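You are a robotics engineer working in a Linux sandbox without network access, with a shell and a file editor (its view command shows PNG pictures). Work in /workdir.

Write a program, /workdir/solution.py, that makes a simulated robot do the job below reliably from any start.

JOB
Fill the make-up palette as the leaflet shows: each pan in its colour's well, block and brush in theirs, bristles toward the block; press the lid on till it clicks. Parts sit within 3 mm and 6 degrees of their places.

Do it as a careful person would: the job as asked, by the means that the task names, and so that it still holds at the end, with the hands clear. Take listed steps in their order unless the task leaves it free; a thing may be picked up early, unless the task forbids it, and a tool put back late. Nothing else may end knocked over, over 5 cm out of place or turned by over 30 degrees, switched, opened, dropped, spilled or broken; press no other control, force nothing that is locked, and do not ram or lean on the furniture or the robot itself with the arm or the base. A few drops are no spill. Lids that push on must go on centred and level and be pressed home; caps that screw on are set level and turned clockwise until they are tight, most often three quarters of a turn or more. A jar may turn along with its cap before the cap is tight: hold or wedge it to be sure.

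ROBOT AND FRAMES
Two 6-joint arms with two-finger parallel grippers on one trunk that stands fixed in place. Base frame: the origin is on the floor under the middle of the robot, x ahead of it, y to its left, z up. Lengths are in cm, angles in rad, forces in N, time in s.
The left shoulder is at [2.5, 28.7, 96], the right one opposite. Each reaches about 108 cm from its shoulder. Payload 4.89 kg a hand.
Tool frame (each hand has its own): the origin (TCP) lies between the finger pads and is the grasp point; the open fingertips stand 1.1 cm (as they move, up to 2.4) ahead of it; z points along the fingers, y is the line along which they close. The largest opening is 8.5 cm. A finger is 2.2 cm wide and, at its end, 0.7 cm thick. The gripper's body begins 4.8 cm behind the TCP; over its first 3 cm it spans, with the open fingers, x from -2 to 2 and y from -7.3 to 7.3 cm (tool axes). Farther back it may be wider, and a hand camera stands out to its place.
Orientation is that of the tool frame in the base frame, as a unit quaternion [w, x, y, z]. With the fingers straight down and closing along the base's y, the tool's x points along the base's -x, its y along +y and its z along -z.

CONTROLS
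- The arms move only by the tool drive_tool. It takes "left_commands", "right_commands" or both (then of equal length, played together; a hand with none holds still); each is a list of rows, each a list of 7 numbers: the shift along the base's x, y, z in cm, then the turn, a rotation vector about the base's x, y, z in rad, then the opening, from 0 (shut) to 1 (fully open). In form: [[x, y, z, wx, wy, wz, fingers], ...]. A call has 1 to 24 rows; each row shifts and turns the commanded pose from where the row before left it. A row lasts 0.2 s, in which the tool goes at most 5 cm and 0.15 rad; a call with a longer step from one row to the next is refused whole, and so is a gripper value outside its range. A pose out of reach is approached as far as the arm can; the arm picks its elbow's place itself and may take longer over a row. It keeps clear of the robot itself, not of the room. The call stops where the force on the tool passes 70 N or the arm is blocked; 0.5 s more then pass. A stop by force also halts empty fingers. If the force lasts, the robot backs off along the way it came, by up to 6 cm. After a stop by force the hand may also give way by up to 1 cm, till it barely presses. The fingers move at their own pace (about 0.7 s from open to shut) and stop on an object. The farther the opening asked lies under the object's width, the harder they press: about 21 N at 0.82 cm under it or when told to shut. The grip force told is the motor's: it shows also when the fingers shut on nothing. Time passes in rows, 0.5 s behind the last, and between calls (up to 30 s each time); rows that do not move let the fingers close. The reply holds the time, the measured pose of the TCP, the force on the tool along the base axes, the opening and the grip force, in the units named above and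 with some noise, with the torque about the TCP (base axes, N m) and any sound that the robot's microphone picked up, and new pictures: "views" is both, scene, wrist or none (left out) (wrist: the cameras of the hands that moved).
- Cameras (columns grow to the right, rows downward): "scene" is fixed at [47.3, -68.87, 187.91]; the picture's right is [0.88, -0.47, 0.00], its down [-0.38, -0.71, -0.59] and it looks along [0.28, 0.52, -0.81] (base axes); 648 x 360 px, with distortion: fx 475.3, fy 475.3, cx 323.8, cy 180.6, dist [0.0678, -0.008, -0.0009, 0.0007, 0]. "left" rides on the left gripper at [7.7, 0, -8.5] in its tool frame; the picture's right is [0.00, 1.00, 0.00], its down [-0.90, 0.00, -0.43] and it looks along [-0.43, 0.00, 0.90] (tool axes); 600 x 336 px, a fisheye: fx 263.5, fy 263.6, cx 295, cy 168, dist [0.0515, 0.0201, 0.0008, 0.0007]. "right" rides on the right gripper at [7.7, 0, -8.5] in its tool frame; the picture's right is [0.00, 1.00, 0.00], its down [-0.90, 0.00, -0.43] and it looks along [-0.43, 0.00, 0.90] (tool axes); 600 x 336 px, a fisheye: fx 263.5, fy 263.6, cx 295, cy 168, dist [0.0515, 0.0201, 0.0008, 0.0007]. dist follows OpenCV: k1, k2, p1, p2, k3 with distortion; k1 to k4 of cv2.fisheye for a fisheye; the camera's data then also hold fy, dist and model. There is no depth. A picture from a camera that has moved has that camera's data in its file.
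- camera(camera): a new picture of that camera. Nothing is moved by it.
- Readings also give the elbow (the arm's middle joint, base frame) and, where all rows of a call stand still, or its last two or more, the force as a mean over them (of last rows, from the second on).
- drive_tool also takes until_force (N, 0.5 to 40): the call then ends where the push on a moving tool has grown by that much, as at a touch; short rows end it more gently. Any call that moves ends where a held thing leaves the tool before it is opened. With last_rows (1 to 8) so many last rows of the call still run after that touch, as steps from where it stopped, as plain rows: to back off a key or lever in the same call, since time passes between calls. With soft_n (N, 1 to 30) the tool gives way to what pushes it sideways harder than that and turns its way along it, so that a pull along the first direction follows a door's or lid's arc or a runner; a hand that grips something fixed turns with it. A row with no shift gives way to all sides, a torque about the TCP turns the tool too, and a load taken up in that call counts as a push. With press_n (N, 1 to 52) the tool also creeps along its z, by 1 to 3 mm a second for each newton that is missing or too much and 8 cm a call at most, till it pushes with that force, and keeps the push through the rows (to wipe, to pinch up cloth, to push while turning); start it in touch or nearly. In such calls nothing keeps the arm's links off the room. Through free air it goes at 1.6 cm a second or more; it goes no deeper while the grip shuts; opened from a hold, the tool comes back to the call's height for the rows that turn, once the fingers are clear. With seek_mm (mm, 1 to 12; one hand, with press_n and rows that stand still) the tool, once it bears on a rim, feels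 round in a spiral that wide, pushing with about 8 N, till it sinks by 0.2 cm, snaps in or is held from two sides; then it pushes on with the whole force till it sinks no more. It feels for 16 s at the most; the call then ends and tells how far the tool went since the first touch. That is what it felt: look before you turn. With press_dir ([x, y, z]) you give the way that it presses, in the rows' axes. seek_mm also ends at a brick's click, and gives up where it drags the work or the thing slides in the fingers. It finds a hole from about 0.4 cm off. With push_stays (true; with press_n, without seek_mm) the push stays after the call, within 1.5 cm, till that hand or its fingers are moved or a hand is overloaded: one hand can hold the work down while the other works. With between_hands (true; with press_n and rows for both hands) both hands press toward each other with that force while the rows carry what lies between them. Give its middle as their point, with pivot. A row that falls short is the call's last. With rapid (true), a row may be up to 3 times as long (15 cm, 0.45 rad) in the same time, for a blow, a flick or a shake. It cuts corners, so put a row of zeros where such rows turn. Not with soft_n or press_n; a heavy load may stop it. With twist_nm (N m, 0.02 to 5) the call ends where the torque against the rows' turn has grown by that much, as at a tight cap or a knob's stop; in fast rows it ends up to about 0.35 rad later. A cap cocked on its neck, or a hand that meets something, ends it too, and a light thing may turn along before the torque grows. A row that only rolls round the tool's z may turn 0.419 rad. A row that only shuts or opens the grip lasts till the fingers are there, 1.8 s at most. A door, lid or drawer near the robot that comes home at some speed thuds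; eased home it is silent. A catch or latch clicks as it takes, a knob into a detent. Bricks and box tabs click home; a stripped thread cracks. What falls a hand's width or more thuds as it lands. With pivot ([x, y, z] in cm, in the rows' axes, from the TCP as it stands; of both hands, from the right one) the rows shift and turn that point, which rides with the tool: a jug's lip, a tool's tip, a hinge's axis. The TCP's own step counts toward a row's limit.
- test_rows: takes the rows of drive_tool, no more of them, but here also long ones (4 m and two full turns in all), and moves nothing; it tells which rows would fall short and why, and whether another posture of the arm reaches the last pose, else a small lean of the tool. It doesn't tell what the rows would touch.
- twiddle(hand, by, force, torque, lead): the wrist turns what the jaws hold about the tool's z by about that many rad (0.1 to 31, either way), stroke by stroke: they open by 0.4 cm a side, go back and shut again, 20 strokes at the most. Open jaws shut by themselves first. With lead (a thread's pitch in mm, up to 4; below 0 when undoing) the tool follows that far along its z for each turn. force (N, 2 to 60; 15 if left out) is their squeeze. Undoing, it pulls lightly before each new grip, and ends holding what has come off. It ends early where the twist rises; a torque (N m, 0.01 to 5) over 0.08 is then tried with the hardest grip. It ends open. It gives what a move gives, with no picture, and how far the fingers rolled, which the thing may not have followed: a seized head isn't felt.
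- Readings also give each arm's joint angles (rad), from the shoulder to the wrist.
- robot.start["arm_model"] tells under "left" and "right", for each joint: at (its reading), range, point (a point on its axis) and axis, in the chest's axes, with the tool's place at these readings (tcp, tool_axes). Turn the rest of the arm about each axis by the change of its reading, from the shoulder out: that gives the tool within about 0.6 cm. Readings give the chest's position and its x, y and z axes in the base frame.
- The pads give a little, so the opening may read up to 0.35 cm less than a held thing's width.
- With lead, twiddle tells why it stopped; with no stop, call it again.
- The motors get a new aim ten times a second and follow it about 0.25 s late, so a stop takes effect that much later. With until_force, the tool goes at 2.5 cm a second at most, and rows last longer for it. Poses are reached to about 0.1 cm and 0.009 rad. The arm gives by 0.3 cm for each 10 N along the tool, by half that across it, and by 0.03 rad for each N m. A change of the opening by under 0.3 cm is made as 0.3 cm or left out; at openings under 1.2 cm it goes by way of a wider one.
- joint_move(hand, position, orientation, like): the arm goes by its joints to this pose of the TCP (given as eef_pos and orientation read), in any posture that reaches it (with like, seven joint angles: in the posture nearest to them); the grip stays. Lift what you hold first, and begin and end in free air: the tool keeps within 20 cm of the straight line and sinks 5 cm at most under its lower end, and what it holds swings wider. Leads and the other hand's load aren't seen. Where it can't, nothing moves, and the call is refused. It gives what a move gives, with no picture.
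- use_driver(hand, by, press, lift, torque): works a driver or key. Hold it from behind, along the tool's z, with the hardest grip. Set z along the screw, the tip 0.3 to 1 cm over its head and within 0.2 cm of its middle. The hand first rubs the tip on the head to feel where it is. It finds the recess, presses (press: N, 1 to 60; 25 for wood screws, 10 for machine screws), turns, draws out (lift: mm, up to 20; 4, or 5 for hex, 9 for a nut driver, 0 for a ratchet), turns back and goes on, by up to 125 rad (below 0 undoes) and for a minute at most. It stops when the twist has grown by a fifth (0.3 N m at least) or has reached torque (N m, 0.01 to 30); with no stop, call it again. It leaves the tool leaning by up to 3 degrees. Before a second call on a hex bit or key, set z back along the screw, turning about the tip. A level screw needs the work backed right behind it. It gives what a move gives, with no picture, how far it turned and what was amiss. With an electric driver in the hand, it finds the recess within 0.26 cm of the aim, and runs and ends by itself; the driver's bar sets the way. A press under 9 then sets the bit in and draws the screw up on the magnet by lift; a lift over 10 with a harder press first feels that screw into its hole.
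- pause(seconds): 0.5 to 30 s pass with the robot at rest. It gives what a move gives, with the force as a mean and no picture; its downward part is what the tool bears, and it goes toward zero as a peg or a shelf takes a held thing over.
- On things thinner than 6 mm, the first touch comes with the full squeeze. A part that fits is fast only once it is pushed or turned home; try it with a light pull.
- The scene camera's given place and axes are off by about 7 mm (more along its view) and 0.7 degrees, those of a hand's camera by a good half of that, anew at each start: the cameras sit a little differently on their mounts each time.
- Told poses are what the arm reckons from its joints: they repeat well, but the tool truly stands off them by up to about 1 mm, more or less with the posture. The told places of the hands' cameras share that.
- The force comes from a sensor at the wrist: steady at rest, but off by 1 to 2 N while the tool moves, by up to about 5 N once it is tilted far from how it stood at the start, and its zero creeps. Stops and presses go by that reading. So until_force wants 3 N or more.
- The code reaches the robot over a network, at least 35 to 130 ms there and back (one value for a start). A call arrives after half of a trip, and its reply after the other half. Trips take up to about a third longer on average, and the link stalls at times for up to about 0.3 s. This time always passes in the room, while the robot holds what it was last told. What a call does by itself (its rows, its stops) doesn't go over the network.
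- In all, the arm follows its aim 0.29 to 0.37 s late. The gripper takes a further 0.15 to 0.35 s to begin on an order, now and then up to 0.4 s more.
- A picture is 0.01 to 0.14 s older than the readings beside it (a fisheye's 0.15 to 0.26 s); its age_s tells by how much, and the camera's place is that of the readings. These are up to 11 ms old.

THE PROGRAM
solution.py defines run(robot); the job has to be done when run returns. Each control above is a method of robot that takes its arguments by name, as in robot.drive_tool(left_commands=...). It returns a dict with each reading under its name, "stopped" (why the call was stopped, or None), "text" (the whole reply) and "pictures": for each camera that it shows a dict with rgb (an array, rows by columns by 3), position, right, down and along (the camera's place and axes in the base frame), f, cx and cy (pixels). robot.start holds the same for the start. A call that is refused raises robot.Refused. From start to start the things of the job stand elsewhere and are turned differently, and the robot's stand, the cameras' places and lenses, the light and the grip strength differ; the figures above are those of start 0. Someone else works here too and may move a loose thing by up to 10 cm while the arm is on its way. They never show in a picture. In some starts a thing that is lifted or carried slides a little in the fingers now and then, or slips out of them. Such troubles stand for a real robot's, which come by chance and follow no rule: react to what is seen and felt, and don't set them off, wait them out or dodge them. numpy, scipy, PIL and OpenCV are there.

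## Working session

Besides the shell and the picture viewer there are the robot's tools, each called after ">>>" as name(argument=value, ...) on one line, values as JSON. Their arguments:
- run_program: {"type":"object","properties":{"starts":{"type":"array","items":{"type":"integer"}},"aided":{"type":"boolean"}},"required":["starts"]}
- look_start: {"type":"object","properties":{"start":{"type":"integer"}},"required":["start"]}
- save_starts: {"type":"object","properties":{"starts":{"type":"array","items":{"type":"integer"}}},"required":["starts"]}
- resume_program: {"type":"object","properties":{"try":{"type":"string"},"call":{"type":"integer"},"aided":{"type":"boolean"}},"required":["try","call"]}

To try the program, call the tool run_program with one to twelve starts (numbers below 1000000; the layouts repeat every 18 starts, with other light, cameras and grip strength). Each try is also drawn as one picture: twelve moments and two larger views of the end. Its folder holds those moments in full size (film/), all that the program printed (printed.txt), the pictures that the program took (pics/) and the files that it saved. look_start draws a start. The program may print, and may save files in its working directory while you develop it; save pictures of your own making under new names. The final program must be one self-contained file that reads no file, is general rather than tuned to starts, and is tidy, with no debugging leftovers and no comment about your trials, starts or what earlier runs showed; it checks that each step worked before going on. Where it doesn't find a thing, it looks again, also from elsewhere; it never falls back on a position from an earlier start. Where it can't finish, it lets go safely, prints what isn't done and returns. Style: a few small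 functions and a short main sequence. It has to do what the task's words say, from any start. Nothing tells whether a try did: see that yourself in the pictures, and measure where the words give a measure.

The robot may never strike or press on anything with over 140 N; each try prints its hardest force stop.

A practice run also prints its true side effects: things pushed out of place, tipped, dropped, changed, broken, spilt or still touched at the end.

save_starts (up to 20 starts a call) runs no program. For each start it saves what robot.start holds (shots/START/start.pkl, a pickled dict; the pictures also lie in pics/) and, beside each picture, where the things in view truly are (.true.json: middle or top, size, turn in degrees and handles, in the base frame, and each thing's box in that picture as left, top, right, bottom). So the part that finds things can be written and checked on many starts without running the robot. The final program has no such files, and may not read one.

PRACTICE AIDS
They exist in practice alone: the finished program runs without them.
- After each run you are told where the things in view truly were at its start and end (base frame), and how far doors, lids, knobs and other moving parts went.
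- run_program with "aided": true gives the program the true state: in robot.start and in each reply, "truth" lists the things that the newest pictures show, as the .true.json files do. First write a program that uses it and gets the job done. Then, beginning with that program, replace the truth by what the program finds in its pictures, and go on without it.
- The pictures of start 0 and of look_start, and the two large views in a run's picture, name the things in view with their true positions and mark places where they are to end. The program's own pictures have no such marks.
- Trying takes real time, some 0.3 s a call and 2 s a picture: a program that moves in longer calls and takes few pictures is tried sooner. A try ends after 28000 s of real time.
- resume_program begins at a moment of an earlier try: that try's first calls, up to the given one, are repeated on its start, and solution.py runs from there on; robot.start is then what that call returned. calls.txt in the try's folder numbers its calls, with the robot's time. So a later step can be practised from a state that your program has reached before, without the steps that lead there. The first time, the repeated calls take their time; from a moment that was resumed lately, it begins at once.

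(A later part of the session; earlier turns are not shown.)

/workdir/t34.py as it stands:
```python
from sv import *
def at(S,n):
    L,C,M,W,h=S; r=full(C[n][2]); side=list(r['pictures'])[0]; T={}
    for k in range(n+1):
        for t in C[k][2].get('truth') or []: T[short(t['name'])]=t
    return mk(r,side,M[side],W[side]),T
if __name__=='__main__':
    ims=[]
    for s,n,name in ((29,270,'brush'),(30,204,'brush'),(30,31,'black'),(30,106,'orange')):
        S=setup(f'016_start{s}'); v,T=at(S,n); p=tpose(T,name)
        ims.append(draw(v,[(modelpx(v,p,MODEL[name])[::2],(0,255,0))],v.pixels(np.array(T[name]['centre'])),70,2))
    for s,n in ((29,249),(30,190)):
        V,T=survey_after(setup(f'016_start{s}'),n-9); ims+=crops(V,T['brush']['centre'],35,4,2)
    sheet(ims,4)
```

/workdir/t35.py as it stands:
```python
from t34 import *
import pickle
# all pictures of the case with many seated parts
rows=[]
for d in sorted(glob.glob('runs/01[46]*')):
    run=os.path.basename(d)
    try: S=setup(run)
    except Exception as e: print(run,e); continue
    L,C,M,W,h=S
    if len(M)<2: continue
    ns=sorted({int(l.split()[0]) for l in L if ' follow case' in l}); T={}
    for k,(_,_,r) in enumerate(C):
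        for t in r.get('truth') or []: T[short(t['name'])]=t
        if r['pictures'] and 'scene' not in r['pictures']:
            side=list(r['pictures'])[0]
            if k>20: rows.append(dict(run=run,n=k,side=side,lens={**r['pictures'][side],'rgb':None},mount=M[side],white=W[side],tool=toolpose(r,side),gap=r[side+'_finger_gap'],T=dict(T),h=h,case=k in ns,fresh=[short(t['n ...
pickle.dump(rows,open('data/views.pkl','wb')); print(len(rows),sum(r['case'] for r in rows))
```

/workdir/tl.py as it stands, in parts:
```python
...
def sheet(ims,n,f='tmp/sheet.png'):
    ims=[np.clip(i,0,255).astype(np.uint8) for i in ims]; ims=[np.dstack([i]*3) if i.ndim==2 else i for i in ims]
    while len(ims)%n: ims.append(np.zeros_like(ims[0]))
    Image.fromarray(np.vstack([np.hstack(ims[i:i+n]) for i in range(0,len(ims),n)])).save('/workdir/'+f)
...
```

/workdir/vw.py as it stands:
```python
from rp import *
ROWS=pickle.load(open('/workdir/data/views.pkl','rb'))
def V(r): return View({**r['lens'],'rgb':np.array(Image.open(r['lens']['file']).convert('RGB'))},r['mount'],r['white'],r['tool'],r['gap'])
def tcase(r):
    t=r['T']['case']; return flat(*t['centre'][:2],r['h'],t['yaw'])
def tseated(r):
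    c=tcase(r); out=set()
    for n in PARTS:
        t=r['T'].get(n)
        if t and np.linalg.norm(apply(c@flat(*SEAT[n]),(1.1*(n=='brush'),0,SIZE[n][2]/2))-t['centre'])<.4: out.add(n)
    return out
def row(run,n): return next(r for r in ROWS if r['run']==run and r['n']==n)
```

>>> run_program(starts=[36,37,38,39,40,41,42,43,44,45,46,47], aided=true)

```text
start 36: the program ran to its end; ended at 557 s after 216 calls; force stops 0; side effects: none; picture: runs/017_start36/film.png
truly, at the start (base frame, cm): palette case middle [94.5, 7.3, 75.0], turned -91.0 degrees; white pan middle [84.6, -30.4, 74.6], turned 143.0 degrees; beige pan middle [81.2, 44.2, 74.6], turned -21.0 degrees; brown pan middle [79.4, -29.9, 74.6], turned -173.0 degrees; black pan middle [91.9, 34.8, 75.0], turned -103.0 degrees; yellow pan middle [79.0, 36.5, 75.0], turned 167.0 degrees; orange pan middle [89.9, -30.3, 74.6], turned -83.0 degrees; red pan middle [90.2, 28.7, 75.0], turned -170.0 degrees; pink pan middle [86.1, -14.2, 75.0], turned -100.0 degrees; green pan middle [91.0, -14.9, 75.0], turned 160.0 degrees; teal pan middle [85.0, 28.1, 75.0], turned 99.0 degrees; blue pan middle [75.7, 41.9, 74.6], turned 95.0 degrees; purple pan middle [80.3, -14.2, 75.0], turned -91.0 degrees; blending block middle [97.2, 27.1, 75.1], turned -35.0 degrees; lip brush middle [96.8, -17.3, 75.0], turned -6.0 degrees; palette lid middle [73.9, 7.7, 75.9], turned -93.0 degrees
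truly, at the end (base frame, cm): palette case middle [94.8, 7.6, 75.0], turned -91.0 degrees; white pan middle [99.3, 17.0, 75.4], turned -91.0 degrees; beige pan middle [99.2, 12.6, 75.4], turned -1.0 degrees; brown pan middle [99.2, 8.2, 75.4], turned -91.0 degrees; black pan middle [99.1, 3.7, 75.4], turned -91.0 degrees; yellow pan middle [94.9, 17.0, 75.4], turned 179.0 degrees; orange pan middle [94.8, 12.6, 75.4], turned -1.0 degrees; red pan middle [94.8, 8.2, 75.4], turned 179.0 degrees; pink pan middle [94.7, 3.8, 75.4], turned -91.0 degrees; green pan middle [90.5, 17.1, 75.4], turned 179.0 degrees; teal pan middle [90.5, 12.7, 75.4], turned 89.0 degrees; blue pan middle [90.4, 8.3, 75.4], turned -1.0 degrees; purple pan middle [90.3, 3.9, 75.4], turned -91.0 degrees; blending block middle [98.5, -1.0, 75.5], turned -1.0 degrees; lip brush middle [92.4, -0.9, 75.8], turned -91.0 degrees; palette lid middle [94.8, 7.6, 76.7], turned -91.0 degrees
The palette is filled and shut.

start 37: the program ran to its end; ended at 534 s after 196 calls; force stops 0; side effects: none; picture: runs/017_start37/film.png
truly, at the start (base frame, cm): palette case middle [86.7, 0.9, 75.0], turned -89.0 degrees; white pan middle [75.3, -25.8, 75.0], turned -77.0 degrees; beige pan middle [80.5, 39.3, 74.6], turned -44.0 degrees; brown pan middle [84.2, -33.0, 74.6], turned 25.0 degrees; black pan middle [86.9, 29.8, 75.0], turned -103.0 degrees; yellow pan middle [77.1, 28.8, 75.0], turned 93.0 degrees; orange pan middle [82.5, -26.1, 75.0], turned 159.0 degrees; red pan middle [87.8, 21.0, 75.0], turned 12.0 degrees; pink pan middle [81.1, -19.2, 75.0], turned -100.0 degrees; green pan middle [101.6, -23.3, 74.6], turned 88.0 degrees; teal pan middle [81.1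, 23.2, 75.0], turned -89.0 degrees; blue pan middle [75.3, 23.2, 75.0], turned -78.0 degrees; purple pan middle [75.3, -19.2, 75.0], turned -91.0 degrees; blending block middle [91.8, 26.5, 75.1], turned -84.0 degrees; lip brush middle [91.8, -22.3, 75.0], turned -6.0 degrees; palette lid middle [68.5, 3.2, 75.9], turned -95.0 degrees
truly, at the end (base frame, cm): palette case middle [86.9, 1.6, 75.0], turned -89.0 degrees; white pan middle [91.1, 11.0, 75.4], turned 1.0 degrees; beige pan middle [91.2, 6.6, 75.4], turned -89.0 degrees; brown pan middle [91.2, 2.2, 75.4], turned 91.0 degrees; black pan middle [91.3, -2.2, 75.4], turned -89.0 degrees; yellow pan middle [86.7, 11.0, 75.4], turned 91.0 degrees; orange pan middle [86.8, 6.6, 75.4], turned -179.0 degrees; red pan middle [86.8, 2.2, 75.4], turned 91.0 degrees; pink pan middle [87.0, -2.2, 75.4], turned -89.0 degrees; green pan middle [82.3, 10.9, 75.4], turned 91.0 degrees; teal pan middle [82.4, 6.5, 75.4], turned -89.0 degrees; blue pan middle [82.5, 2.1, 75.4], turned -89.0 degrees; purple pan middle [82.6, -2.3, 75.4], turned -89.0 degrees; blending block middle [90.8, -6.9, 75.5], turned -89.0 degrees; lip brush middle [84.7, -7.1, 75.8], turned -89.0 degrees; palette lid middle [86.9, 1.6, 76.7], turned -89.0 degrees
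The palette is filled and shut.

start 38: the program ran to its end; ended at 509 s after 188 calls; force stops 0; side effects: none; picture: runs/017_start38/film.png
truly, at the start (base frame, cm): palette case middle [88.0, 10.4, 75.0], turned 89.0 degrees; white pan middle [86.0, -18.5, 75.0], turned 9.0 degrees; beige pan middle [80.8, 46.8, 74.6], turned -88.0 degrees; brown pan middle [81.5, -18.7, 75.0], turned -88.0 degrees; black pan middle [86.9, 39.8, 75.0], turned -103.0 degrees; yellow pan middle [75.3, 39.8, 75.0], turned -87.0 degrees; orange pan middle [76.7, -24.1, 74.6], turned -91.0 degrees; red pan middle [88.7, 26.4, 74.6], turned 24.0 degrees; pink pan middle [81.1, -9.2, 75.0], turned -100.0 degrees; green pan middle [99.8, -14.2, 74.6], turned -121.0 degrees; teal pan middle [77.3, 34.4, 75.0], turned -57.0 degrees; blue pan middle [70.7, 46.2, 74.6], turned 53.0 degrees; purple pan middle [75.3, -9.2, 75.0], turned -91.0 degrees; blending block middle [100.4, 37.7, 74.8], turned 101.0 degrees; lip brush middle [92.4, -8.8, 75.0], turned -40.0 degrees; palette lid middle [69.5, 13.8, 75.9], turned -87.0 degrees
truly, at the end (base frame, cm): palette case middle [87.9, 10.5, 75.0], turned 89.0 degrees; white pan middle [83.4, 1.2, 75.4], turned 179.0 degrees; beige pan middle [83.5, 5.6, 75.4], turned 179.0 degrees; brown pan middle [83.5, 10.0, 75.4], turned -91.0 degrees; black pan middle [83.6, 14.4, 75.4], turned -91.0 degrees; yellow pan middle [87.8, 1.2, 75.4], turned -91.0 degrees; orange pan middle [87.8, 5.5, 75.4], turned -91.0 degrees; red pan middle [87.9, 9.9, 75.4], turned 90.0 degrees; pink pan middle [88.0, 14.4, 75.4], turned -91.0 degrees; green pan middle [92.1, 1.1, 75.4], turned 179.0 degrees; teal pan middle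 [92.3, 5.5, 75.4], turned -91.0 degrees; blue pan middle [92.3, 9.9, 75.4], turned 89.0 degrees; purple pan middle [92.4, 14.2, 75.4], turned -91.0 degrees; blending block middle [84.3, 19.2, 75.5], turned 89.0 degrees; lip brush middle [90.6, 19.1, 75.8], turned 89.0 degrees; palette lid middle [87.9, 10.5, 76.7], turned -91.0 degrees
The palette is filled and shut.

start 39: the program ran to its end; ended at 1584 s after 491 calls; force stops 0; side effects: none; picture: runs/017_start39/film.png
truly, at the start (base frame, cm): palette case middle [88.6, 13.0, 75.0], turned -93.0 degrees; white pan middle [74.7, -14.0, 75.0], turned -77.0 degrees; beige pan middle [81.7, 49.1, 74.6], turned -172.0 degrees; brown pan middle [84.8, -23.4, 74.6], turned 154.0 degrees; black pan middle [84.8, 39.4, 75.0], turned -136.0 degrees; yellow pan middle [73.6, 41.5, 75.0], turned 19.0 degrees; orange pan middle [78.9, -25.8, 74.6], turned 45.0 degrees; red pan middle [86.9, 33.2, 75.0], turned -81.0 degrees; pink pan middle [81.1, -9.2, 75.0], turned -100.0 degrees; green pan middle [96.8, -3.7, 74.6], turned -150.0 degrees; teal pan middle [81.1, 33.2, 75.0], turned -89.0 degrees; blue pan middle [75.3, 33.2, 75.0], turned -78.0 degrees; purple pan middle [75.3, -9.2, 75.0], turned -91.0 degrees; blending block middle [92.3, 31.1, 75.1], turned 90.0 degrees; lip brush middle [97.5, -12.1, 74.6], turned 175.0 degrees; palette lid middle [68.4, 13.5, 75.9], turned -83.0 degrees
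truly, at the end (base frame, cm): palette case middle [86.2, 12.4, 75.0], turned -94.0 degrees; white pan middle [91.3, 21.4, 75.4], turned -94.0 degrees; beige pan middle [91.0, 17.0, 75.4], turned 176.0 degrees; brown pan middle [90.6, 12.6, 75.4], turned 86.0 degrees; black pan middle [90.3, 8.2, 75.4], turned 176.0 degrees; yellow pan middle [87.0, 21.7, 75.4], turned -4.0 degrees; orange pan middle [86.6, 17.3, 75.4], turned 85.0 degrees; red pan middle [86.3, 12.9, 75.4], turned -94.0 degrees; pink pan middle [86.0, 8.6, 75.4], turned -94.0 degrees; green pan middle [82.6, 22.0, 75.4], turned 176.0 degrees; teal pan middle [82.3, 17.6, 75.4], turned -94.0 degrees; blue pan middle [81.9, 13.3, 75.4], turned -94.0 degrees; purple pan middle [81.6, 8.9, 75.4], turned -94.0 degrees; blending block middle [89.4, 3.5, 75.5], turned -4.0 degrees; lip brush middle [65.9, -5.9, 74.6], turned -59.0 degrees; palette lid middle [68.4, 13.5, 75.9], turned -83.0 degrees
Once more: the left camera could not be tuned.
Once more: the fingers did not get round the beige.
Once more: the fingers did not get round the brush.
Once more: the fingers did not get round the brush.
Once more: the fingers did not get round the brush.
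Once more: the brush does not go in.
Once more: the brush does not go in.
Once more: the brush does not go in.
Once more: the brush does not go in.
Once more: the brush does not go in.
Not in place: brush, lid

start 40: the program ran to its end; ended at 587 s after 226 calls; force stops 0; side effects: none; picture: runs/017_start40/film.png
truly, at the start (base frame, cm): palette case middle [87.6, 22.3, 75.0], turned -88.0 degrees; white pan middle [86.8, -10.7, 75.0], turned 13.0 degrees; beige pan middle [81.1, 49.8, 75.0], turned -90.0 degrees; brown pan middle [77.4, -11.6, 75.6], turned 176.0 degrees; black pan middle [84.4, 56.8, 74.6], turned -49.0 degrees; yellow pan middle [73.8, 50.9, 75.0], turned 49.0 degrees; orange pan middle [88.7, -0.2, 75.0], turned -113.0 degrees; red pan middle [89.8, 41.1, 75.0], turned -88.0 degrees; pink pan middle [80.2, -4.9, 75.0], turned -10.0 degrees; green pan middle [101.9, -4.3, 74.6], turned -73.0 degrees; teal pan middle [81.1, 43.2, 75.0], turned -89.0 degrees; blue pan middle [75.0, 41.0, 75.0], turned -81.0 degrees; purple pan middle [80.2, -10.6, 75.0], turned -2.0 degrees; blending block middle [92.7, 47.4, 75.1], turned -175.0 degrees; lip brush middle [83.3, 5.8, 75.0], turned 84.0 degrees; palette lid middle [67.8, 24.6, 75.9], turned -90.0 degrees
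truly, at the end (base frame, cm): palette case middle [85.1, 22.9, 75.0], turned -89.0 degrees; white pan middle [89.2, 32.3, 75.4], turned 91.0 degrees; beige pan middle [89.3, 27.9, 75.4], turned -89.0 degrees; brown pan middle [89.4, 23.5, 75.4], turned -178.0 degrees; black pan middle [89.5, 19.1, 75.4], turned 2.0 degrees; yellow pan middle [84.8, 32.2, 75.4], turned -89.0 degrees; orange pan middle [84.9, 27.8, 75.4], turned -88.0 degrees; red pan middle [85.1, 23.4, 75.4], turned -179.0 degrees; pink pan middle [85.2, 19.1, 75.4], turned 1.0 degrees; green pan middle [80.4, 32.1, 75.4], turned 2.0 degrees; teal pan middle [80.5, 27.7, 75.4], turned -88.0 degrees; blue pan middle [80.7, 23.3, 75.4], turned -179.0 degrees; purple pan middle [80.8, 18.9, 75.4], turned 2.0 degrees; blending block middle [89.1, 14.4, 75.5], turned -179.0 degrees; lip brush middle [83.0, 14.2, 75.8], turned -88.0 degrees; palette lid middle [85.1, 22.9, 76.7], turned -89.0 degrees
Once more: the left camera could not be tuned.
The palette is filled and shut.

start 41: the program ran to its end; ended at 1442 s after 466 calls; force stops 0; side effects: none; picture: runs/017_start41/film.png
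truly, at the start (base frame, cm): palette case middle [93.2, 13.9, 75.0], turned -86.0 degrees; white pan middle [85.5, -15.3, 75.0], turned -71.0 degrees; beige pan middle [86.3, 41.6, 75.0], turned 32.0 degrees; brown pan middle [80.5, -25.7, 74.6], turned 165.0 degrees; black pan middle [91.3, 39.8, 75.0], turned -103.0 degrees; yellow pan middle [76.3, 48.9, 74.6], turned -178.0 degrees; orange pan middle [80.3, -16.7, 75.0], turned -160.0 degrees; red pan middle [91.2, 33.2, 75.0], turned -81.0 degrees; pink pan middle [86.1, -9.2, 75.0], turned -100.0 degrees; green pan middle [91.9, -9.2, 75.0], turned -79.0 degrees; teal pan middle [86.1, 32.7, 75.0], turned -30.0 degrees; blue pan middle [79.6, 33.3, 75.0], turned -78.0 degrees; purple pan middle [80.3, -9.2, 75.0], turned -91.0 degrees; blending block middle [106.9, 37.1, 74.8], turned 167.0 degrees; lip brush middle [98.0, -8.7, 75.0], turned -163.0 degrees; palette lid middle [73.8, 12.9, 75.9], turned -94.0 degrees
truly, at the end (base frame, cm): palette case middle [93.0, 15.1, 75.0], turned -90.0 degrees; white pan middle [97.4, 24.5, 75.4], turned 0.0 degrees; beige pan middle [97.4, 20.1, 75.4], turned -90.0 degrees; brown pan middle [97.4, 15.7, 75.4], turned 180.0 degrees; black pan middle [97.4, 11.3, 75.4], turned -90.0 degrees; yellow pan middle [93.1, 24.6, 75.4], turned 180.0 degrees; orange pan middle [93.0, 20.2, 75.4], turned -90.0 degrees; red pan middle [93.0, 15.7, 75.4], turned -90.0 degrees; pink pan middle [93.1, 11.3, 75.4], turned -90.0 degrees; green pan middle [88.7, 24.6, 75.4], turned -90.0 degrees; teal pan middle [88.7, 20.2, 75.4], turned 0.0 degrees; blue pan middle [88.7, 15.7, 75.4], turned -90.0 degrees; purple pan middle [88.7, 11.3, 75.4], turned -90.0 degrees; blending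 block middle [96.8, 6.5, 75.5], turned 180.0 degrees; lip brush middle [68.0, -5.5, 74.5], turned -28.0 degrees; palette lid middle [73.8, 12.9, 75.9], turned -94.0 degrees
Once more: the right hand was stopped: stopped in row 5 (right hand): the held thing left the tool; the commanded pose is now the measured one.
Once more: the right hand was stopped: stopped in row 6 (right hand): the held thing left the tool; the commanded pose is now the measured one.
Once more: the fingers did not get round the brush.
Once more: the brush does not go in.
Once more: the brush does not go in.
Once more: the brush does not go in.
Once more: the brush does not go in.
Once more: the brush does not go in.
Not in place: brush, lid

start 42: the program ran to its end; ended at 575 s after 212 calls; force stops 0; side effects: none; picture: runs/017_start42/film.png
truly, at the start (base frame, cm): palette case middle [86.8, 5.8, 75.0], turned -91.0 degrees; white pan middle [75.3, -20.8, 75.0], turned -77.0 degrees; beige pan middle [74.0, 34.0, 75.0], turned -38.0 degrees; brown pan middle [78.0, -27.4, 74.6], turned -106.0 degrees; black pan middle [86.9, 34.8, 75.0], turned -103.0 degrees; yellow pan middle [71.6, 41.9, 74.6], turned 33.0 degrees; orange pan middle [82.7, -21.9, 75.0], turned 124.0 degrees; red pan middle [86.9, 28.2, 75.0], turned -81.0 degrees; pink pan middle [81.1, -14.2, 75.0], turned -100.0 degrees; green pan middle [97.1, -13.3, 74.6], turned 88.0 degrees; teal pan middle [81.1, 28.2, 75.0], turned -89.0 degrees; blue pan middle [75.3, 28.2, 75.0], turned -78.0 degrees; purple pan middle [75.3, -14.2, 75.0], turned -91.0 degrees; blending block middle [98.9, 33.0, 74.8], turned 63.0 degrees; lip brush middle [104.6, -19.1, 74.6], turned -172.0 degrees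; palette lid middle [69.3, 9.4, 75.9], turned -88.0 degrees
truly, at the end (base frame, cm): palette case middle [87.0, 7.0, 75.0], turned -93.0 degrees; white pan middle [91.8, 16.1, 75.4], turned -3.0 degrees; beige pan middle [91.6, 11.7, 75.4], turned 177.0 degrees; brown pan middle [91.4, 7.3, 75.4], turned -3.0 degrees; black pan middle [91.2, 2.9, 75.4], turned -93.0 degrees; yellow pan middle [87.5, 16.4, 75.4], turned 87.0 degrees; orange pan middle [87.2, 11.9, 75.4], turned 87.0 degrees; red pan middle [87.0, 7.5, 75.4], turned -93.0 degrees; pink pan middle [86.8, 3.1, 75.4], turned -93.0 degrees; green pan middle [83.1, 16.6, 75.4], turned 87.0 degrees; teal pan middle [82.9, 12.2, 75.4], turned -93.0 degrees; blue pan middle [82.7, 7.8, 75.4], turned -93.0 degrees; purple pan middle [82.4, 3.4, 75.4], turned -93.0 degrees; blending block middle [90.3, -1.8, 75.5], turned 87.0 degrees; lip brush middle [84.4, -1.6, 75.8], turned -93.0 degrees; palette lid middle [87.0, 7.0, 76.7], turned -93.0 degrees
The palette is filled and shut.

start 43: the program ran to its end; ended at 435 s after 178 calls; force stops 0; side effects: none; picture: runs/017_start43/film.png
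truly, at the start (base frame, cm): palette case middle [88.4, 14.6, 75.0], turned -90.0 degrees; white pan middle [83.7, -20.2, 74.6], turned -47.0 degrees; beige pan middle [80.4, 52.3, 74.6], turned -169.0 degrees; brown pan middle [80.0, -11.7, 75.0], turned -74.0 degrees; black pan middle [85.1, 44.4, 75.0], turned -1.0 degrees; yellow pan middle [75.3, 44.8, 75.0], turned -87.0 degrees; orange pan middle [85.8, -11.5, 75.0], turned -92.0 degrees; red pan middle [86.9, 38.2, 75.0], turned -81.0 degrees; pink pan middle [79.8, -5.1, 75.0], turned -98.0 degrees; green pan middle [85.6, -4.9, 75.0], turned -77.0 degrees; teal pan middle [81.1, 38.2, 75.0], turned -89.0 degrees; blue pan middle [73.5, 37.6, 75.0], turned -83.0 degrees; purple pan middle [74.0, -5.3, 75.0], turned -89.0 degrees; blending block middle [91.8, 41.5, 75.1], turned -84.0 degrees; lip brush middle [90.6, -7.9, 75.0], turned -4.0 degrees; palette lid middle [69.9, 18.8, 75.9], turned -92.0 degrees
truly, at the end (base frame, cm): palette case middle [88.5, 15.2, 75.0], turned -91.0 degrees; white pan middle [93.0, 24.5, 75.4], turned -1.0 degrees; beige pan middle [93.0, 20.1, 75.4], turned 89.0 degrees; brown pan middle [92.9, 15.7, 75.4], turned -91.0 degrees; black pan middle [92.8, 11.3, 75.4], turned -1.0 degrees; yellow pan middle [88.7, 24.6, 75.4], turned -91.0 degrees; orange pan middle [88.6, 20.1, 75.4], turned -91.0 degrees; red pan middle [88.5, 15.7, 75.4], turned -91.0 degrees; pink pan middle [88.4, 11.4, 75.4], turned -91.0 degrees; green pan middle [84.3, 24.6, 75.4], turned -91.0 degrees; teal pan middle [84.2, 20.2, 75.4], turned -91.0 degrees; blue pan middle [84.1, 15.8, 75.4], turned -91.0 degrees; purple pan middle [84.1, 11.4, 75.4], turned -91.0 degrees; blending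 block middle [92.2, 6.5, 75.5], turned -91.0 degrees; lip brush middle [86.1, 6.6, 75.8], turned -91.0 degrees; palette lid middle [88.5, 15.2, 76.7], turned -91.0 degrees
The palette is filled and shut.

start 44: the program ran to its end; ended at 549 s after 211 calls; force stops 0; side effects: none; picture: runs/017_start44/film.png
truly, at the start (base frame, cm): palette case middle [93.4, 14.2, 75.0], turned -90.0 degrees; white pan middle [82.6, -23.9, 74.6], turned 49.0 degrees; beige pan middle [79.2, 48.8, 74.6], turned 93.0 degrees; brown pan middle [79.7, -13.6, 75.0], turned -108.0 degrees; black pan middle [90.4, 46.9, 74.6], turned 76.0 degrees; yellow pan middle [87.0, 40.7, 75.0], turned -98.0 degrees; orange pan middle [89.3, -24.4, 74.6], turned 124.0 degrees; red pan middle [97.1, 31.1, 75.0], turned -14.0 degrees; pink pan middle [86.1, -9.2, 75.0], turned -100.0 degrees; green pan middle [91.9, -9.2, 75.0], turned -79.0 degrees; teal pan middle [92.7, 42.4, 75.0], turned 93.0 degrees; blue pan middle [80.3, 33.2, 75.0], turned -78.0 degrees; purple pan middle [80.3, -9.2, 75.0], turned -91.0 degrees; blending block middle [104.5, 38.2, 74.8], turned -167.0 degrees; lip brush middle [96.8, -12.3, 75.0], turned -6.0 degrees; palette lid middle [74.3, 11.5, 75.9], turned -83.0 degrees
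truly, at the end (base frame, cm): palette case middle [92.4, 8.8, 75.0], turned -91.0 degrees; white pan middle [97.0, 18.1, 75.4], turned 89.0 degrees; beige pan middle [97.0, 13.7, 75.4], turned 88.0 degrees; brown pan middle [96.8, 9.3, 75.4], turned -1.0 degrees; black pan middle [96.7, 5.0, 75.4], turned -1.0 degrees; yellow pan middle [92.7, 18.2, 75.4], turned -91.0 degrees; orange pan middle [92.5, 13.8, 75.4], turned 179.0 degrees; red pan middle [92.5, 9.4, 75.4], turned -91.0 degrees; pink pan middle [92.4, 5.1, 75.4], turned -91.0 degrees; green pan middle [88.3, 18.3, 75.4], turned -91.0 degrees; teal pan middle [88.2, 13.9, 75.4], turned 179.0 degrees; blue pan middle [88.1, 9.5, 75.4], turned -91.0 degrees; purple pan middle [88.0, 5.1, 75.4], turned -91.0 degrees; blending block middle [96.1, 0.1, 75.5], turned 179.0 degrees; lip brush middle [90.0, 0.3, 75.8], turned -90.0 degrees; palette lid middle [92.4, 8.8, 76.7], turned -91.0 degrees
Once more: the left camera could not be tuned.
The palette is filled and shut.

start 45: the program ran to its end; ended at 630 s after 225 calls; force stops 0; side effects: none; picture: runs/017_start45/film.png
truly, at the start (base frame, cm): palette case middle [92.5, 6.0, 75.0], turned -93.0 degrees; white pan middle [90.1, -27.6, 74.6], turned -68.0 degrees; beige pan middle [86.1, 34.8, 75.0], turned -90.0 degrees; brown pan middle [84.6, -29.8, 74.6], turned 28.0 degrees; black pan middle [91.9, 34.8, 75.0], turned -103.0 degrees; yellow pan middle [86.1, 42.1, 74.6], turned -49.0 degrees; orange pan middle [90.5, -19.8, 75.0], turned -109.0 degrees; red pan middle [91.9, 28.2, 75.0], turned -81.0 degrees; pink pan middle [86.1, -14.2, 75.0], turned -100.0 degrees; green pan middle [91.9, -14.2, 75.0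], turned -79.0 degrees; teal pan middle [86.4, 26.3, 75.0], turned -167.0 degrees; blue pan middle [79.6, 25.8, 75.0], turned -95.0 degrees; purple pan middle [80.3, -14.2, 75.0], turned -91.0 degrees; blending block middle [96.8, 31.5, 75.1], turned -84.0 degrees; lip brush middle [96.8, -17.3, 75.0], turned -6.0 degrees; palette lid middle [74.2, 5.4, 75.9], turned 93.0 degrees
truly, at the end (base frame, cm): palette case middle [92.9, 6.2, 75.0], turned -93.0 degrees; white pan middle [97.8, 15.4, 75.4], turned -2.0 degrees; beige pan middle [97.6, 11.0, 75.4], turned 178.0 degrees; brown pan middle [97.3, 6.6, 75.4], turned 87.0 degrees; black pan middle [97.1, 2.2, 75.4], turned -93.0 degrees; yellow pan middle [93.4, 15.6, 75.4], turned -3.0 degrees; orange pan middle [93.2, 11.2, 75.4], turned -93.0 degrees; red pan middle [92.9, 6.8, 75.4], turned -93.0 degrees; pink pan middle [92.7, 2.4, 75.4], turned -93.0 degrees; green pan middle [89.0, 15.8, 75.4], turned -92.0 degrees; teal pan middle [88.8, 11.5, 75.4], turned -93.0 degrees; blue pan middle [88.6, 7.1, 75.4], turned -3.0 degrees; purple pan middle [88.3, 2.6, 75.4], turned -93.0 degrees; blending block middle [96.3, -2.6, 75.5], turned -93.0 degrees; lip brush middle [90.3, -2.2, 75.8], turned -93.0 degrees; palette lid middle [92.9, 6.2, 76.7], turned 87.0 degrees
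Once more: the fingers did not get round the beige.
The palette is filled and shut.

start 46: the program ran to its end; ended at 517 s after 202 calls; force stops 0; side effects: none; picture: runs/017_start46/film.png
truly, at the start (base frame, cm): palette case middle [88.4, 17.8, 75.0], turned -94.0 degrees; white pan middle [74.8, -12.3, 75.0], turned -73.0 degrees; beige pan middle [77.6, 46.2, 75.0], turned 149.0 degrees; brown pan middle [78.4, -20.5, 74.6], turned 14.0 degrees; black pan middle [87.1, 52.2, 74.6], turned -45.0 degrees; yellow pan middle [81.5, 53.5, 74.6], turned -118.0 degrees; orange pan middle [84.4, -18.2, 74.6], turned 104.0 degrees; red pan middle [86.9, 38.2, 75.0], turned -81.0 degrees; pink pan middle [80.2, -5.3, 75.0], turned -96.0 degrees; green pan middle [92.1, -8.2, 75.0], turned -114.0 degrees; teal pan middle [79.2, 40.2, 75.0], turned -27.0 degrees; blue pan middle [73.7, 40.8, 75.0], turned 166.0 degrees; purple pan middle [74.4, -5.7, 75.0], turned -87.0 degrees; blending block middle [91.8, 41.5, 75.1], turned -84.0 degrees; lip brush middle [93.9, 2.2, 74.6], turned 80.0 degrees; palette lid middle [69.2, 15.7, 75.9], turned -94.0 degrees
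truly, at the end (base frame, cm): palette case middle [86.5, 20.1, 75.0], turned -93.0 degrees; white pan middle [91.4, 29.2, 75.4], turned -93.0 degrees; beige pan middle [91.1, 24.8, 75.4], turned 87.0 degrees; brown pan middle [90.9, 20.4, 75.4], turned 86.0 degrees; black pan middle [90.6, 16.0, 75.4], turned -3.0 degrees; yellow pan middle [87.0, 29.4, 75.4], turned 177.0 degrees; orange pan middle [86.8, 25.0, 75.4], turned 177.0 degrees; red pan middle [86.5, 20.7, 75.4], turned -94.0 degrees; pink pan middle [86.2, 16.3, 75.4], turned -94.0 degrees; green pan middle [82.6, 29.7, 75.4], turned -93.0 degrees; teal pan middle [82.4, 25.3, 75.4], turned -3.0 degrees; blue pan middle [82.1, 20.9, 75.4], turned 176.0 degrees; purple pan middle [81.9, 16.5, 75.4], turned -93.0 degrees; blending block middle [89.7, 11.3, 75.5], turned -94.0 degrees; lip brush middle [83.6, 11.7, 75.8], turned -93.0 degrees; palette lid middle [86.5, 20.1, 76.7], turned -94.0 degrees
Once more: the left camera could not be tuned.
The palette is filled and shut.

start 47: the program ran to its end; ended at 917 s after 266 calls; force stops 0; side effects: none; picture: runs/017_start47/film.png
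truly, at the start (base frame, cm): palette case middle [88.2, 24.6, 75.0], turned -89.0 degrees; white pan middle [78.0, -8.2, 75.0], turned -149.0 degrees; beige pan middle [79.1, 58.5, 74.6], turned 41.0 degrees; brown pan middle [74.6, -15.5, 74.6], turned -76.0 degrees; black pan middle [85.7, 50.0, 75.0], turned -102.0 degrees; yellow pan middle [74.1, 49.9, 75.0], turned -86.0 degrees; orange pan middle [86.5, -13.8, 74.6], turned 168.0 degrees; red pan middle [85.8, 43.4, 75.0], turned -81.0 degrees; pink pan middle [81.1, 0.8, 75.0], turned -100.0 degrees; green pan middle [91.6, -2.1, 75.0], turned 6.0 degrees; teal pan middle [79.7, 44.3, 75.0], turned -6.0 degrees; blue pan middle [72.4, 45.2, 75.0], turned -74.0 degrees; purple pan middle [75.3, 0.8, 75.0], turned -91.0 degrees; blending block middle [101.8, 48.1, 74.8], turned 77.0 degrees; lip brush middle [96.3, -0.5, 74.6], turned -2.0 degrees; palette lid middle [70.5, 19.8, 75.9], turned -91.0 degrees
truly, at the end (base frame, cm): palette case middle [88.3, 24.9, 75.0], turned -91.0 degrees; white pan middle [92.8, 34.2, 75.4], turned -91.0 degrees; beige pan middle [92.8, 29.8, 75.4], turned -1.0 degrees; brown pan middle [92.7, 25.5, 75.4], turned -91.0 degrees; black pan middle [92.6, 21.1, 75.4], turned -91.0 degrees; yellow pan middle [88.5, 34.3, 75.4], turned 179.0 degrees; orange pan middle [88.4, 29.9, 75.4], turned 179.0 degrees; red pan middle [88.3, 25.6, 75.4], turned -91.0 degrees; pink pan middle [88.3, 21.1, 75.4], turned -91.0 degrees; green pan middle [84.1, 34.4, 75.4], turned 0.0 degrees; teal pan middle [84.0, 30.0, 75.4], turned -1.0 degrees; blue pan middle [84.0, 25.6, 75.4], turned -91.0 degrees; purple pan middle [83.9, 21.2, 75.4], turned -91.0 degrees; blending block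 middle [92.0, 16.3, 75.5], turned -1.0 degrees; lip brush middle [96.3, -0.5, 74.6], turned -2.0 degrees; palette lid middle [70.5, 19.8, 75.9], turned -91.0 degrees
Once more: no way to take the brush.
Once more: the brush is not where it was.
Once more: no way to take the brush.
Once more: no way to take the brush.
Once more: no way to take the brush.
Once more: no way to take the brush.
Once more: no way to take the brush.
Once more: the brush is not where it was.
Not in place: brush, lid
```

```bash
cd /workdir; python3 lg.py '017*' 'brush|!' | grep -v 'lid .*HEARD snap' | cut -c1-330
```

```text
== runs/017_start36/log.txt
174 444s brush R20/84>-1c1.4 h0.59/0.05 i0.83 i0.05
== runs/017_start37/log.txt
161 438s brush R20/84>1c1.4 g1.01 h0.67/0.09 i0.87 i0.09
== runs/017_start38/log.txt
144 394s brush R5/50>149c3.2 relay g0.99 i0.01
153 416s brush L20/-31>-1c0.8 g0.99 i0.88 i0.09
== runs/017_start39/log.txt
 !left camera could not be tuned [survey] -green
60 187s beige R20/2>28c7.3 relay down-0.25 !fingers did not get round beige [survey]
176 499s brush R-0/-95>28c7.9[tw0 ro15] relay down-0.77 !fingers did not get round brush [survey]
190 543s brush R0/-95>28c7.5[tw0 ro15] relay down-0.78 !fingers did not get round brush [survey]
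216 636s brush R29/41>28c8.8[tw-35 ro15] relay g0.0 !fingers did not get round brush [survey]
232 708s brush R20/63>28c4.0 relay g1.2 h0.64/0.14 i-0.09
241 756s brush L20/-152>-2c1.6 -brush g1.2 h0.45/-0.17 i0.85 i0.87 i0.86 h0.51/-0.16 i0.86 i0.85 i0.85 h0.44/-0.19 i0.84 i0.82 i0.86 !brush does not go in [survey] sits* pink 0.91 0.14 4.9
308 972s brush L20/-153>-3c1.6 -brush g1.2 h0.40/-0.4 i0.98 h0.49/-0.2 i0.83 i0.81 i0.79 h0.52/-0.14 i0.8 i0.81 i0.8 h0.53/-0.16 i0.8 i0.81 i0.8 !brush does not go in [survey]
353 1103s brush L20/-152>-3c1.6 -brush g1.2 h0.32/-0.25 i0.86 i0.86 i0.85 h0.43/-0.26 i0.85 i0.86 i0.85 h0.42/-0.27 i0.86 i0.86 i0.84 !brush does not go in [survey]
410 1287s brush L20/-152>-4c1.6 g1.2 h0.29/0.16 i0.87 i0.86 i0.87 h0.38/0.08 i0.87 i0.86 i0.85 h0.48/0.11 i0.86 i0.85 i0.86 !brush does not go in [survey]
455 1453s brush L20/-153>-4c1.6 -brush g1.2 h0.42/-0.19 i0.85 i0.85 i0.83 h0.41/-0.13 i0.86 i0.83 i0.83 h0.36/-0.15 i0.85 i0.85 i0.84 !brush does not go in
== runs/017_start40/log.txt
 !left camera could not be tuned [survey]
178 465s brush L0/-6>-149c3.2 relay g1.01 i-0.02
188 489s brush R20/31>1c1.1 g1.01 i0.88 i0.1
== runs/017_start41/log.txt
131 339s green L35/11>3c2.0 -brush i0.39 i0.2
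142 366s brush R-0/-73>33c5.3[tw0 ro15] relay g1.04 !right hand was stopped: stopped in row 5 (right hand): held thing left [survey]
161 419s brush R20/-24>3c1.2 -brush g1.19 h0.22/0. i0.85 i0.85 i0.87 !right hand was stopped: stopped in row 6 (right hand): held thing left [survey] sits* brush 0.71 0.37 3.1 -brush
198 541s brush L11/4>-26c4.9 relay brush:0.84/0.32,0.24
200 578s brush L26/4>-26c5.1 relay down-0.13 g1.51 !fingers did not get round brush [survey] sits* brush 0.75 0.40 0.9 -brush
215 616s brush L34/4>-26c5.1 relay brush:0.89/0.58,0.2 g1.19 h0.00/0. i-0.27
225 670s brush L20/-26>4c1.0 -brush g1.19 h0.37/-0.06 i0.84 i0.85 i0.84 h0.32/0.3 i0.84 i0.83 i0.84 h0.26/0.16 i0.82 i0.84 i0.83 !brush does not go in [survey]
293 880s brush L20/-28>3c1.0 -brush g1.19 h0.37/-0.02 i0.85 i0.84 i0.83 h0.49/-0.04 i0.83 i0.84 i0.82 h0.20/-0.01 i0.83 i0.83 i0.85 !brush does not go in [survey]
334 1000s brush L20/-27>2c1.0 -brush g1.19 h0.43/-0.17 i0.95 h0.51/-0.06 i0.83 i0.8 i0.82 h0.46/0.04 i0.8 i0.79 i0.81 h0.59/-0.06 i0.81 i0.79 i0.76 !brush does not go in [survey]
390 1169s brush L20/-27>0c1.0 -brush g1.19 h0.44/0.01 i0.85 i0.84 i0.86 h0.43/-0.11 i0.86 i0.86 i0.83 h0.41/-0.05 i0.86 i0.85 i0.86 !brush does not go in [survey]
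432 1323s brush L20/-28>-1c1.0 -brush g1.19 h0.49/-0.16 i0.84 i0.86 i0.84 h0.34/0. i0.85 i0.85 i0.86 case:1.00/0.33,0.06 h0.50/-0.12 i0.87 i0.85 i0.86 !brush does not go in
== runs/017_start42/log.txt
161 439s brush R34/88>27c8.5[tw-20 ro15] relay g1.03 h0.61/-0.26 i-0.04
170 462s brush L20/-153>-3c1.6 case:1.00/-0.36,-0.11 h0.52/0.09 i0.85 i0.85 i0.05 case:0.97/-0.34,-0.1
== runs/017_start43/log.txt
82 213s orange L15/-2>-0c0.8 -brush i0.07
142 344s brush R20/86>-1c1.4 g0.99 i0.1
== runs/017_start44/log.txt
 !left camera could not be tuned [survey]
171 443s brush R30/84>-1c1.6 g0.99 case:0.98/-0.26,0.13 h0.46/0.06 i0.81 i0.03
== runs/017_start45/log.txt
56 170s beige L15/0>-3c0.7 g1.91 !fingers did not get round beige [survey]
188 531s brush R30/84>-3c1.6 g0.99 h0.46/0.06 i0.86 i0.06
== runs/017_start46/log.txt
 !left camera could not be tuned [survey]
151 385s brush L20/-9>-154c4.1 relay i0.07
161 408s brush R20/26>-4c1.1 case:0.95/-0.37,-0.17 h0.63/-0.08 i0.02
== runs/017_start47/log.txt
129 336s green L20/7>-1c0.9 -brush i0.48 i0.07
140 364s brush L30/-2>-31c12.6w relay !no way to take brush [survey]
150 398s brush L30/-2>-31c12.0w relay
152 432s brush L35/-2>-31c14.4w relay -brush !brush is not where it was [survey]
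174 488s brush L30/-2>-31c12.5w relay !no way to take brush [survey]
185 555s brush L30/-2>-31c12.1w relay !no way to take brush [survey]
218 698s brush L30/-2>-31c12.7w relay !no way to take brush [survey]
228 733s brush L30/-2>-31c12.2w relay !no way to take brush [survey]
251 813s brush L30/-2>-31c12.5w relay !no way to take brush [survey]
262 880s brush L30/-2>-31c12.0w relay
264 908s brush L35/-2>-31c14.4w relay -brush !brush is not where it was
```

```bash
cd /workdir; sed -i "s/runs\/01\[46\]\*/runs\/01[4-9]*/" t35.py; python3 t35.py; cat > t49.py <<'E'
from vw import *
ims=[]
for run,n in (('017_start39',178),('017_start41',144),('017_start47',142),('017_start42',163)):
    r=min((r for r in ROWS if r['run']==run and r['n']>=n-1),key=lambda r:r['n']); v=V(r); im=v.rgb.clip(0,255).astype(np.uint8)[::-1,::-1].copy()
    cv2.putText(im,f"{run} {r['n']}",(3,14),0,.5,(255,255,0),1); ims.append(im); print(run,r['n'],r['T']['brush'],r['log'])
sheet(ims,2)
E
python3 t49.py | cut -c1-900; grep -E '^1(4[2-9]|5[0-2]) ' runs/017_start41/log.txt | cut -c1-170 | head -14
```

```text
014_start19 cannot access local variable 'h' where it is not associated with a value
014_start22 cannot access local variable 'h' where it is not associated with a value
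015_start7 cannot access local variable 'h' where it is not associated with a value
3988 1505
017_start39 177 {'name': 'lip brush', 'centre': [97.5, -12.1, 74.6], 'size': [1.0, 7.2, 1.2], 'yaw': 175.0, 'tilt': 0, 'foot_top_z': [74.0, 75.2]} [' part brush 0.64 [ 97.73 -10.93  74.04] yaw -94.7 lean 0 E[0.14 0.07 0.04] 0', ' aim [-0.12  0.07  0.  ] [0.  0.  0.4] room 0.19']
017_start41 145 {'name': 'lip brush', 'centre': [98.0, -8.7, 75.0], 'size': [1.0, 7.2, 1.2], 'yaw': -163.0, 'tilt': 0, 'foot_top_z': [74.4, 75.6]} [' part brush 0.63 [97.58 -7.72 74.44] yaw -72.8 lean 0 E[-0.1  -0.07  0.04] 0', ' aim [0.07 0.06 0.  ] [0. 0. 0.] room 0.51']
017_start47 141 {'name': 'lip brush', 'centre': [96.3, -0.5, 74.6], 'size': [1.0, 7.2, 1.2], 'yaw': -2.0, 'tilt': 0, 'foot_top_z': [74.0, 75.2]} [' part brush 0.39 [96.09 -1.49 74.03] yaw 87.1 lean 0 E[-0.16  0.1   0.03] -1', ' aim [0.27 0.21 0.  ] [ 0.   0.  -0.9] room -0.17', 'TROUBLE no way to take the brush']
017_start42 162 {'name': 'lip brush', 'centre': [104.6, -19.1, 74.6], 'size': [1.0, 7.2, 1.2], 'yaw': -172.0, 'tilt': 0, 'foot_top_z': [74.0, 75.2]} [' part brush 0.45 [104.58 -18.35  74.02] yaw -82.3 lean 0 E[ 0.13 -0.34  0.02] -0', ' aim [ 0.14 -0.07  0.  ] [ 0.   0.  -0.1] room 0.62']
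142  366s  follow case 0.98 [-0.07  0.05  0.  ] [ 0.   0.  -0.1] E[ 0.04 -0.02  0.04] 0
142  366s  sits green 1.00 0.05 0.1 [1] [-0.01  0.05  0.  ] [0.  0.  0.1] E[-0.    0.01 -0.01] 0
142  366s MOVE brush R-0/-73>33c5.3[tw0 ro15] relay
145  377s  part brush 0.63 [97.58 -7.72 74.44] yaw -72.8 lean 0 E[-0.1  -0.07  0.04] 0
145  377s  aim [0.07 0.06 0.  ] [0. 0. 0.] room 0.51
147  381s  down [-0.07  0.06  0.01] [-0.  -0.1  0.2] False [0.4, -1.5, 0.8]
148  382s  gap 1.04 38.1 [0.1, -1.4, 2.5]
151  388s TROUBLE the right hand was stopped: stopped in row 5 (right hand): the held thing left the tool; the commanded pose is now the measured one
```

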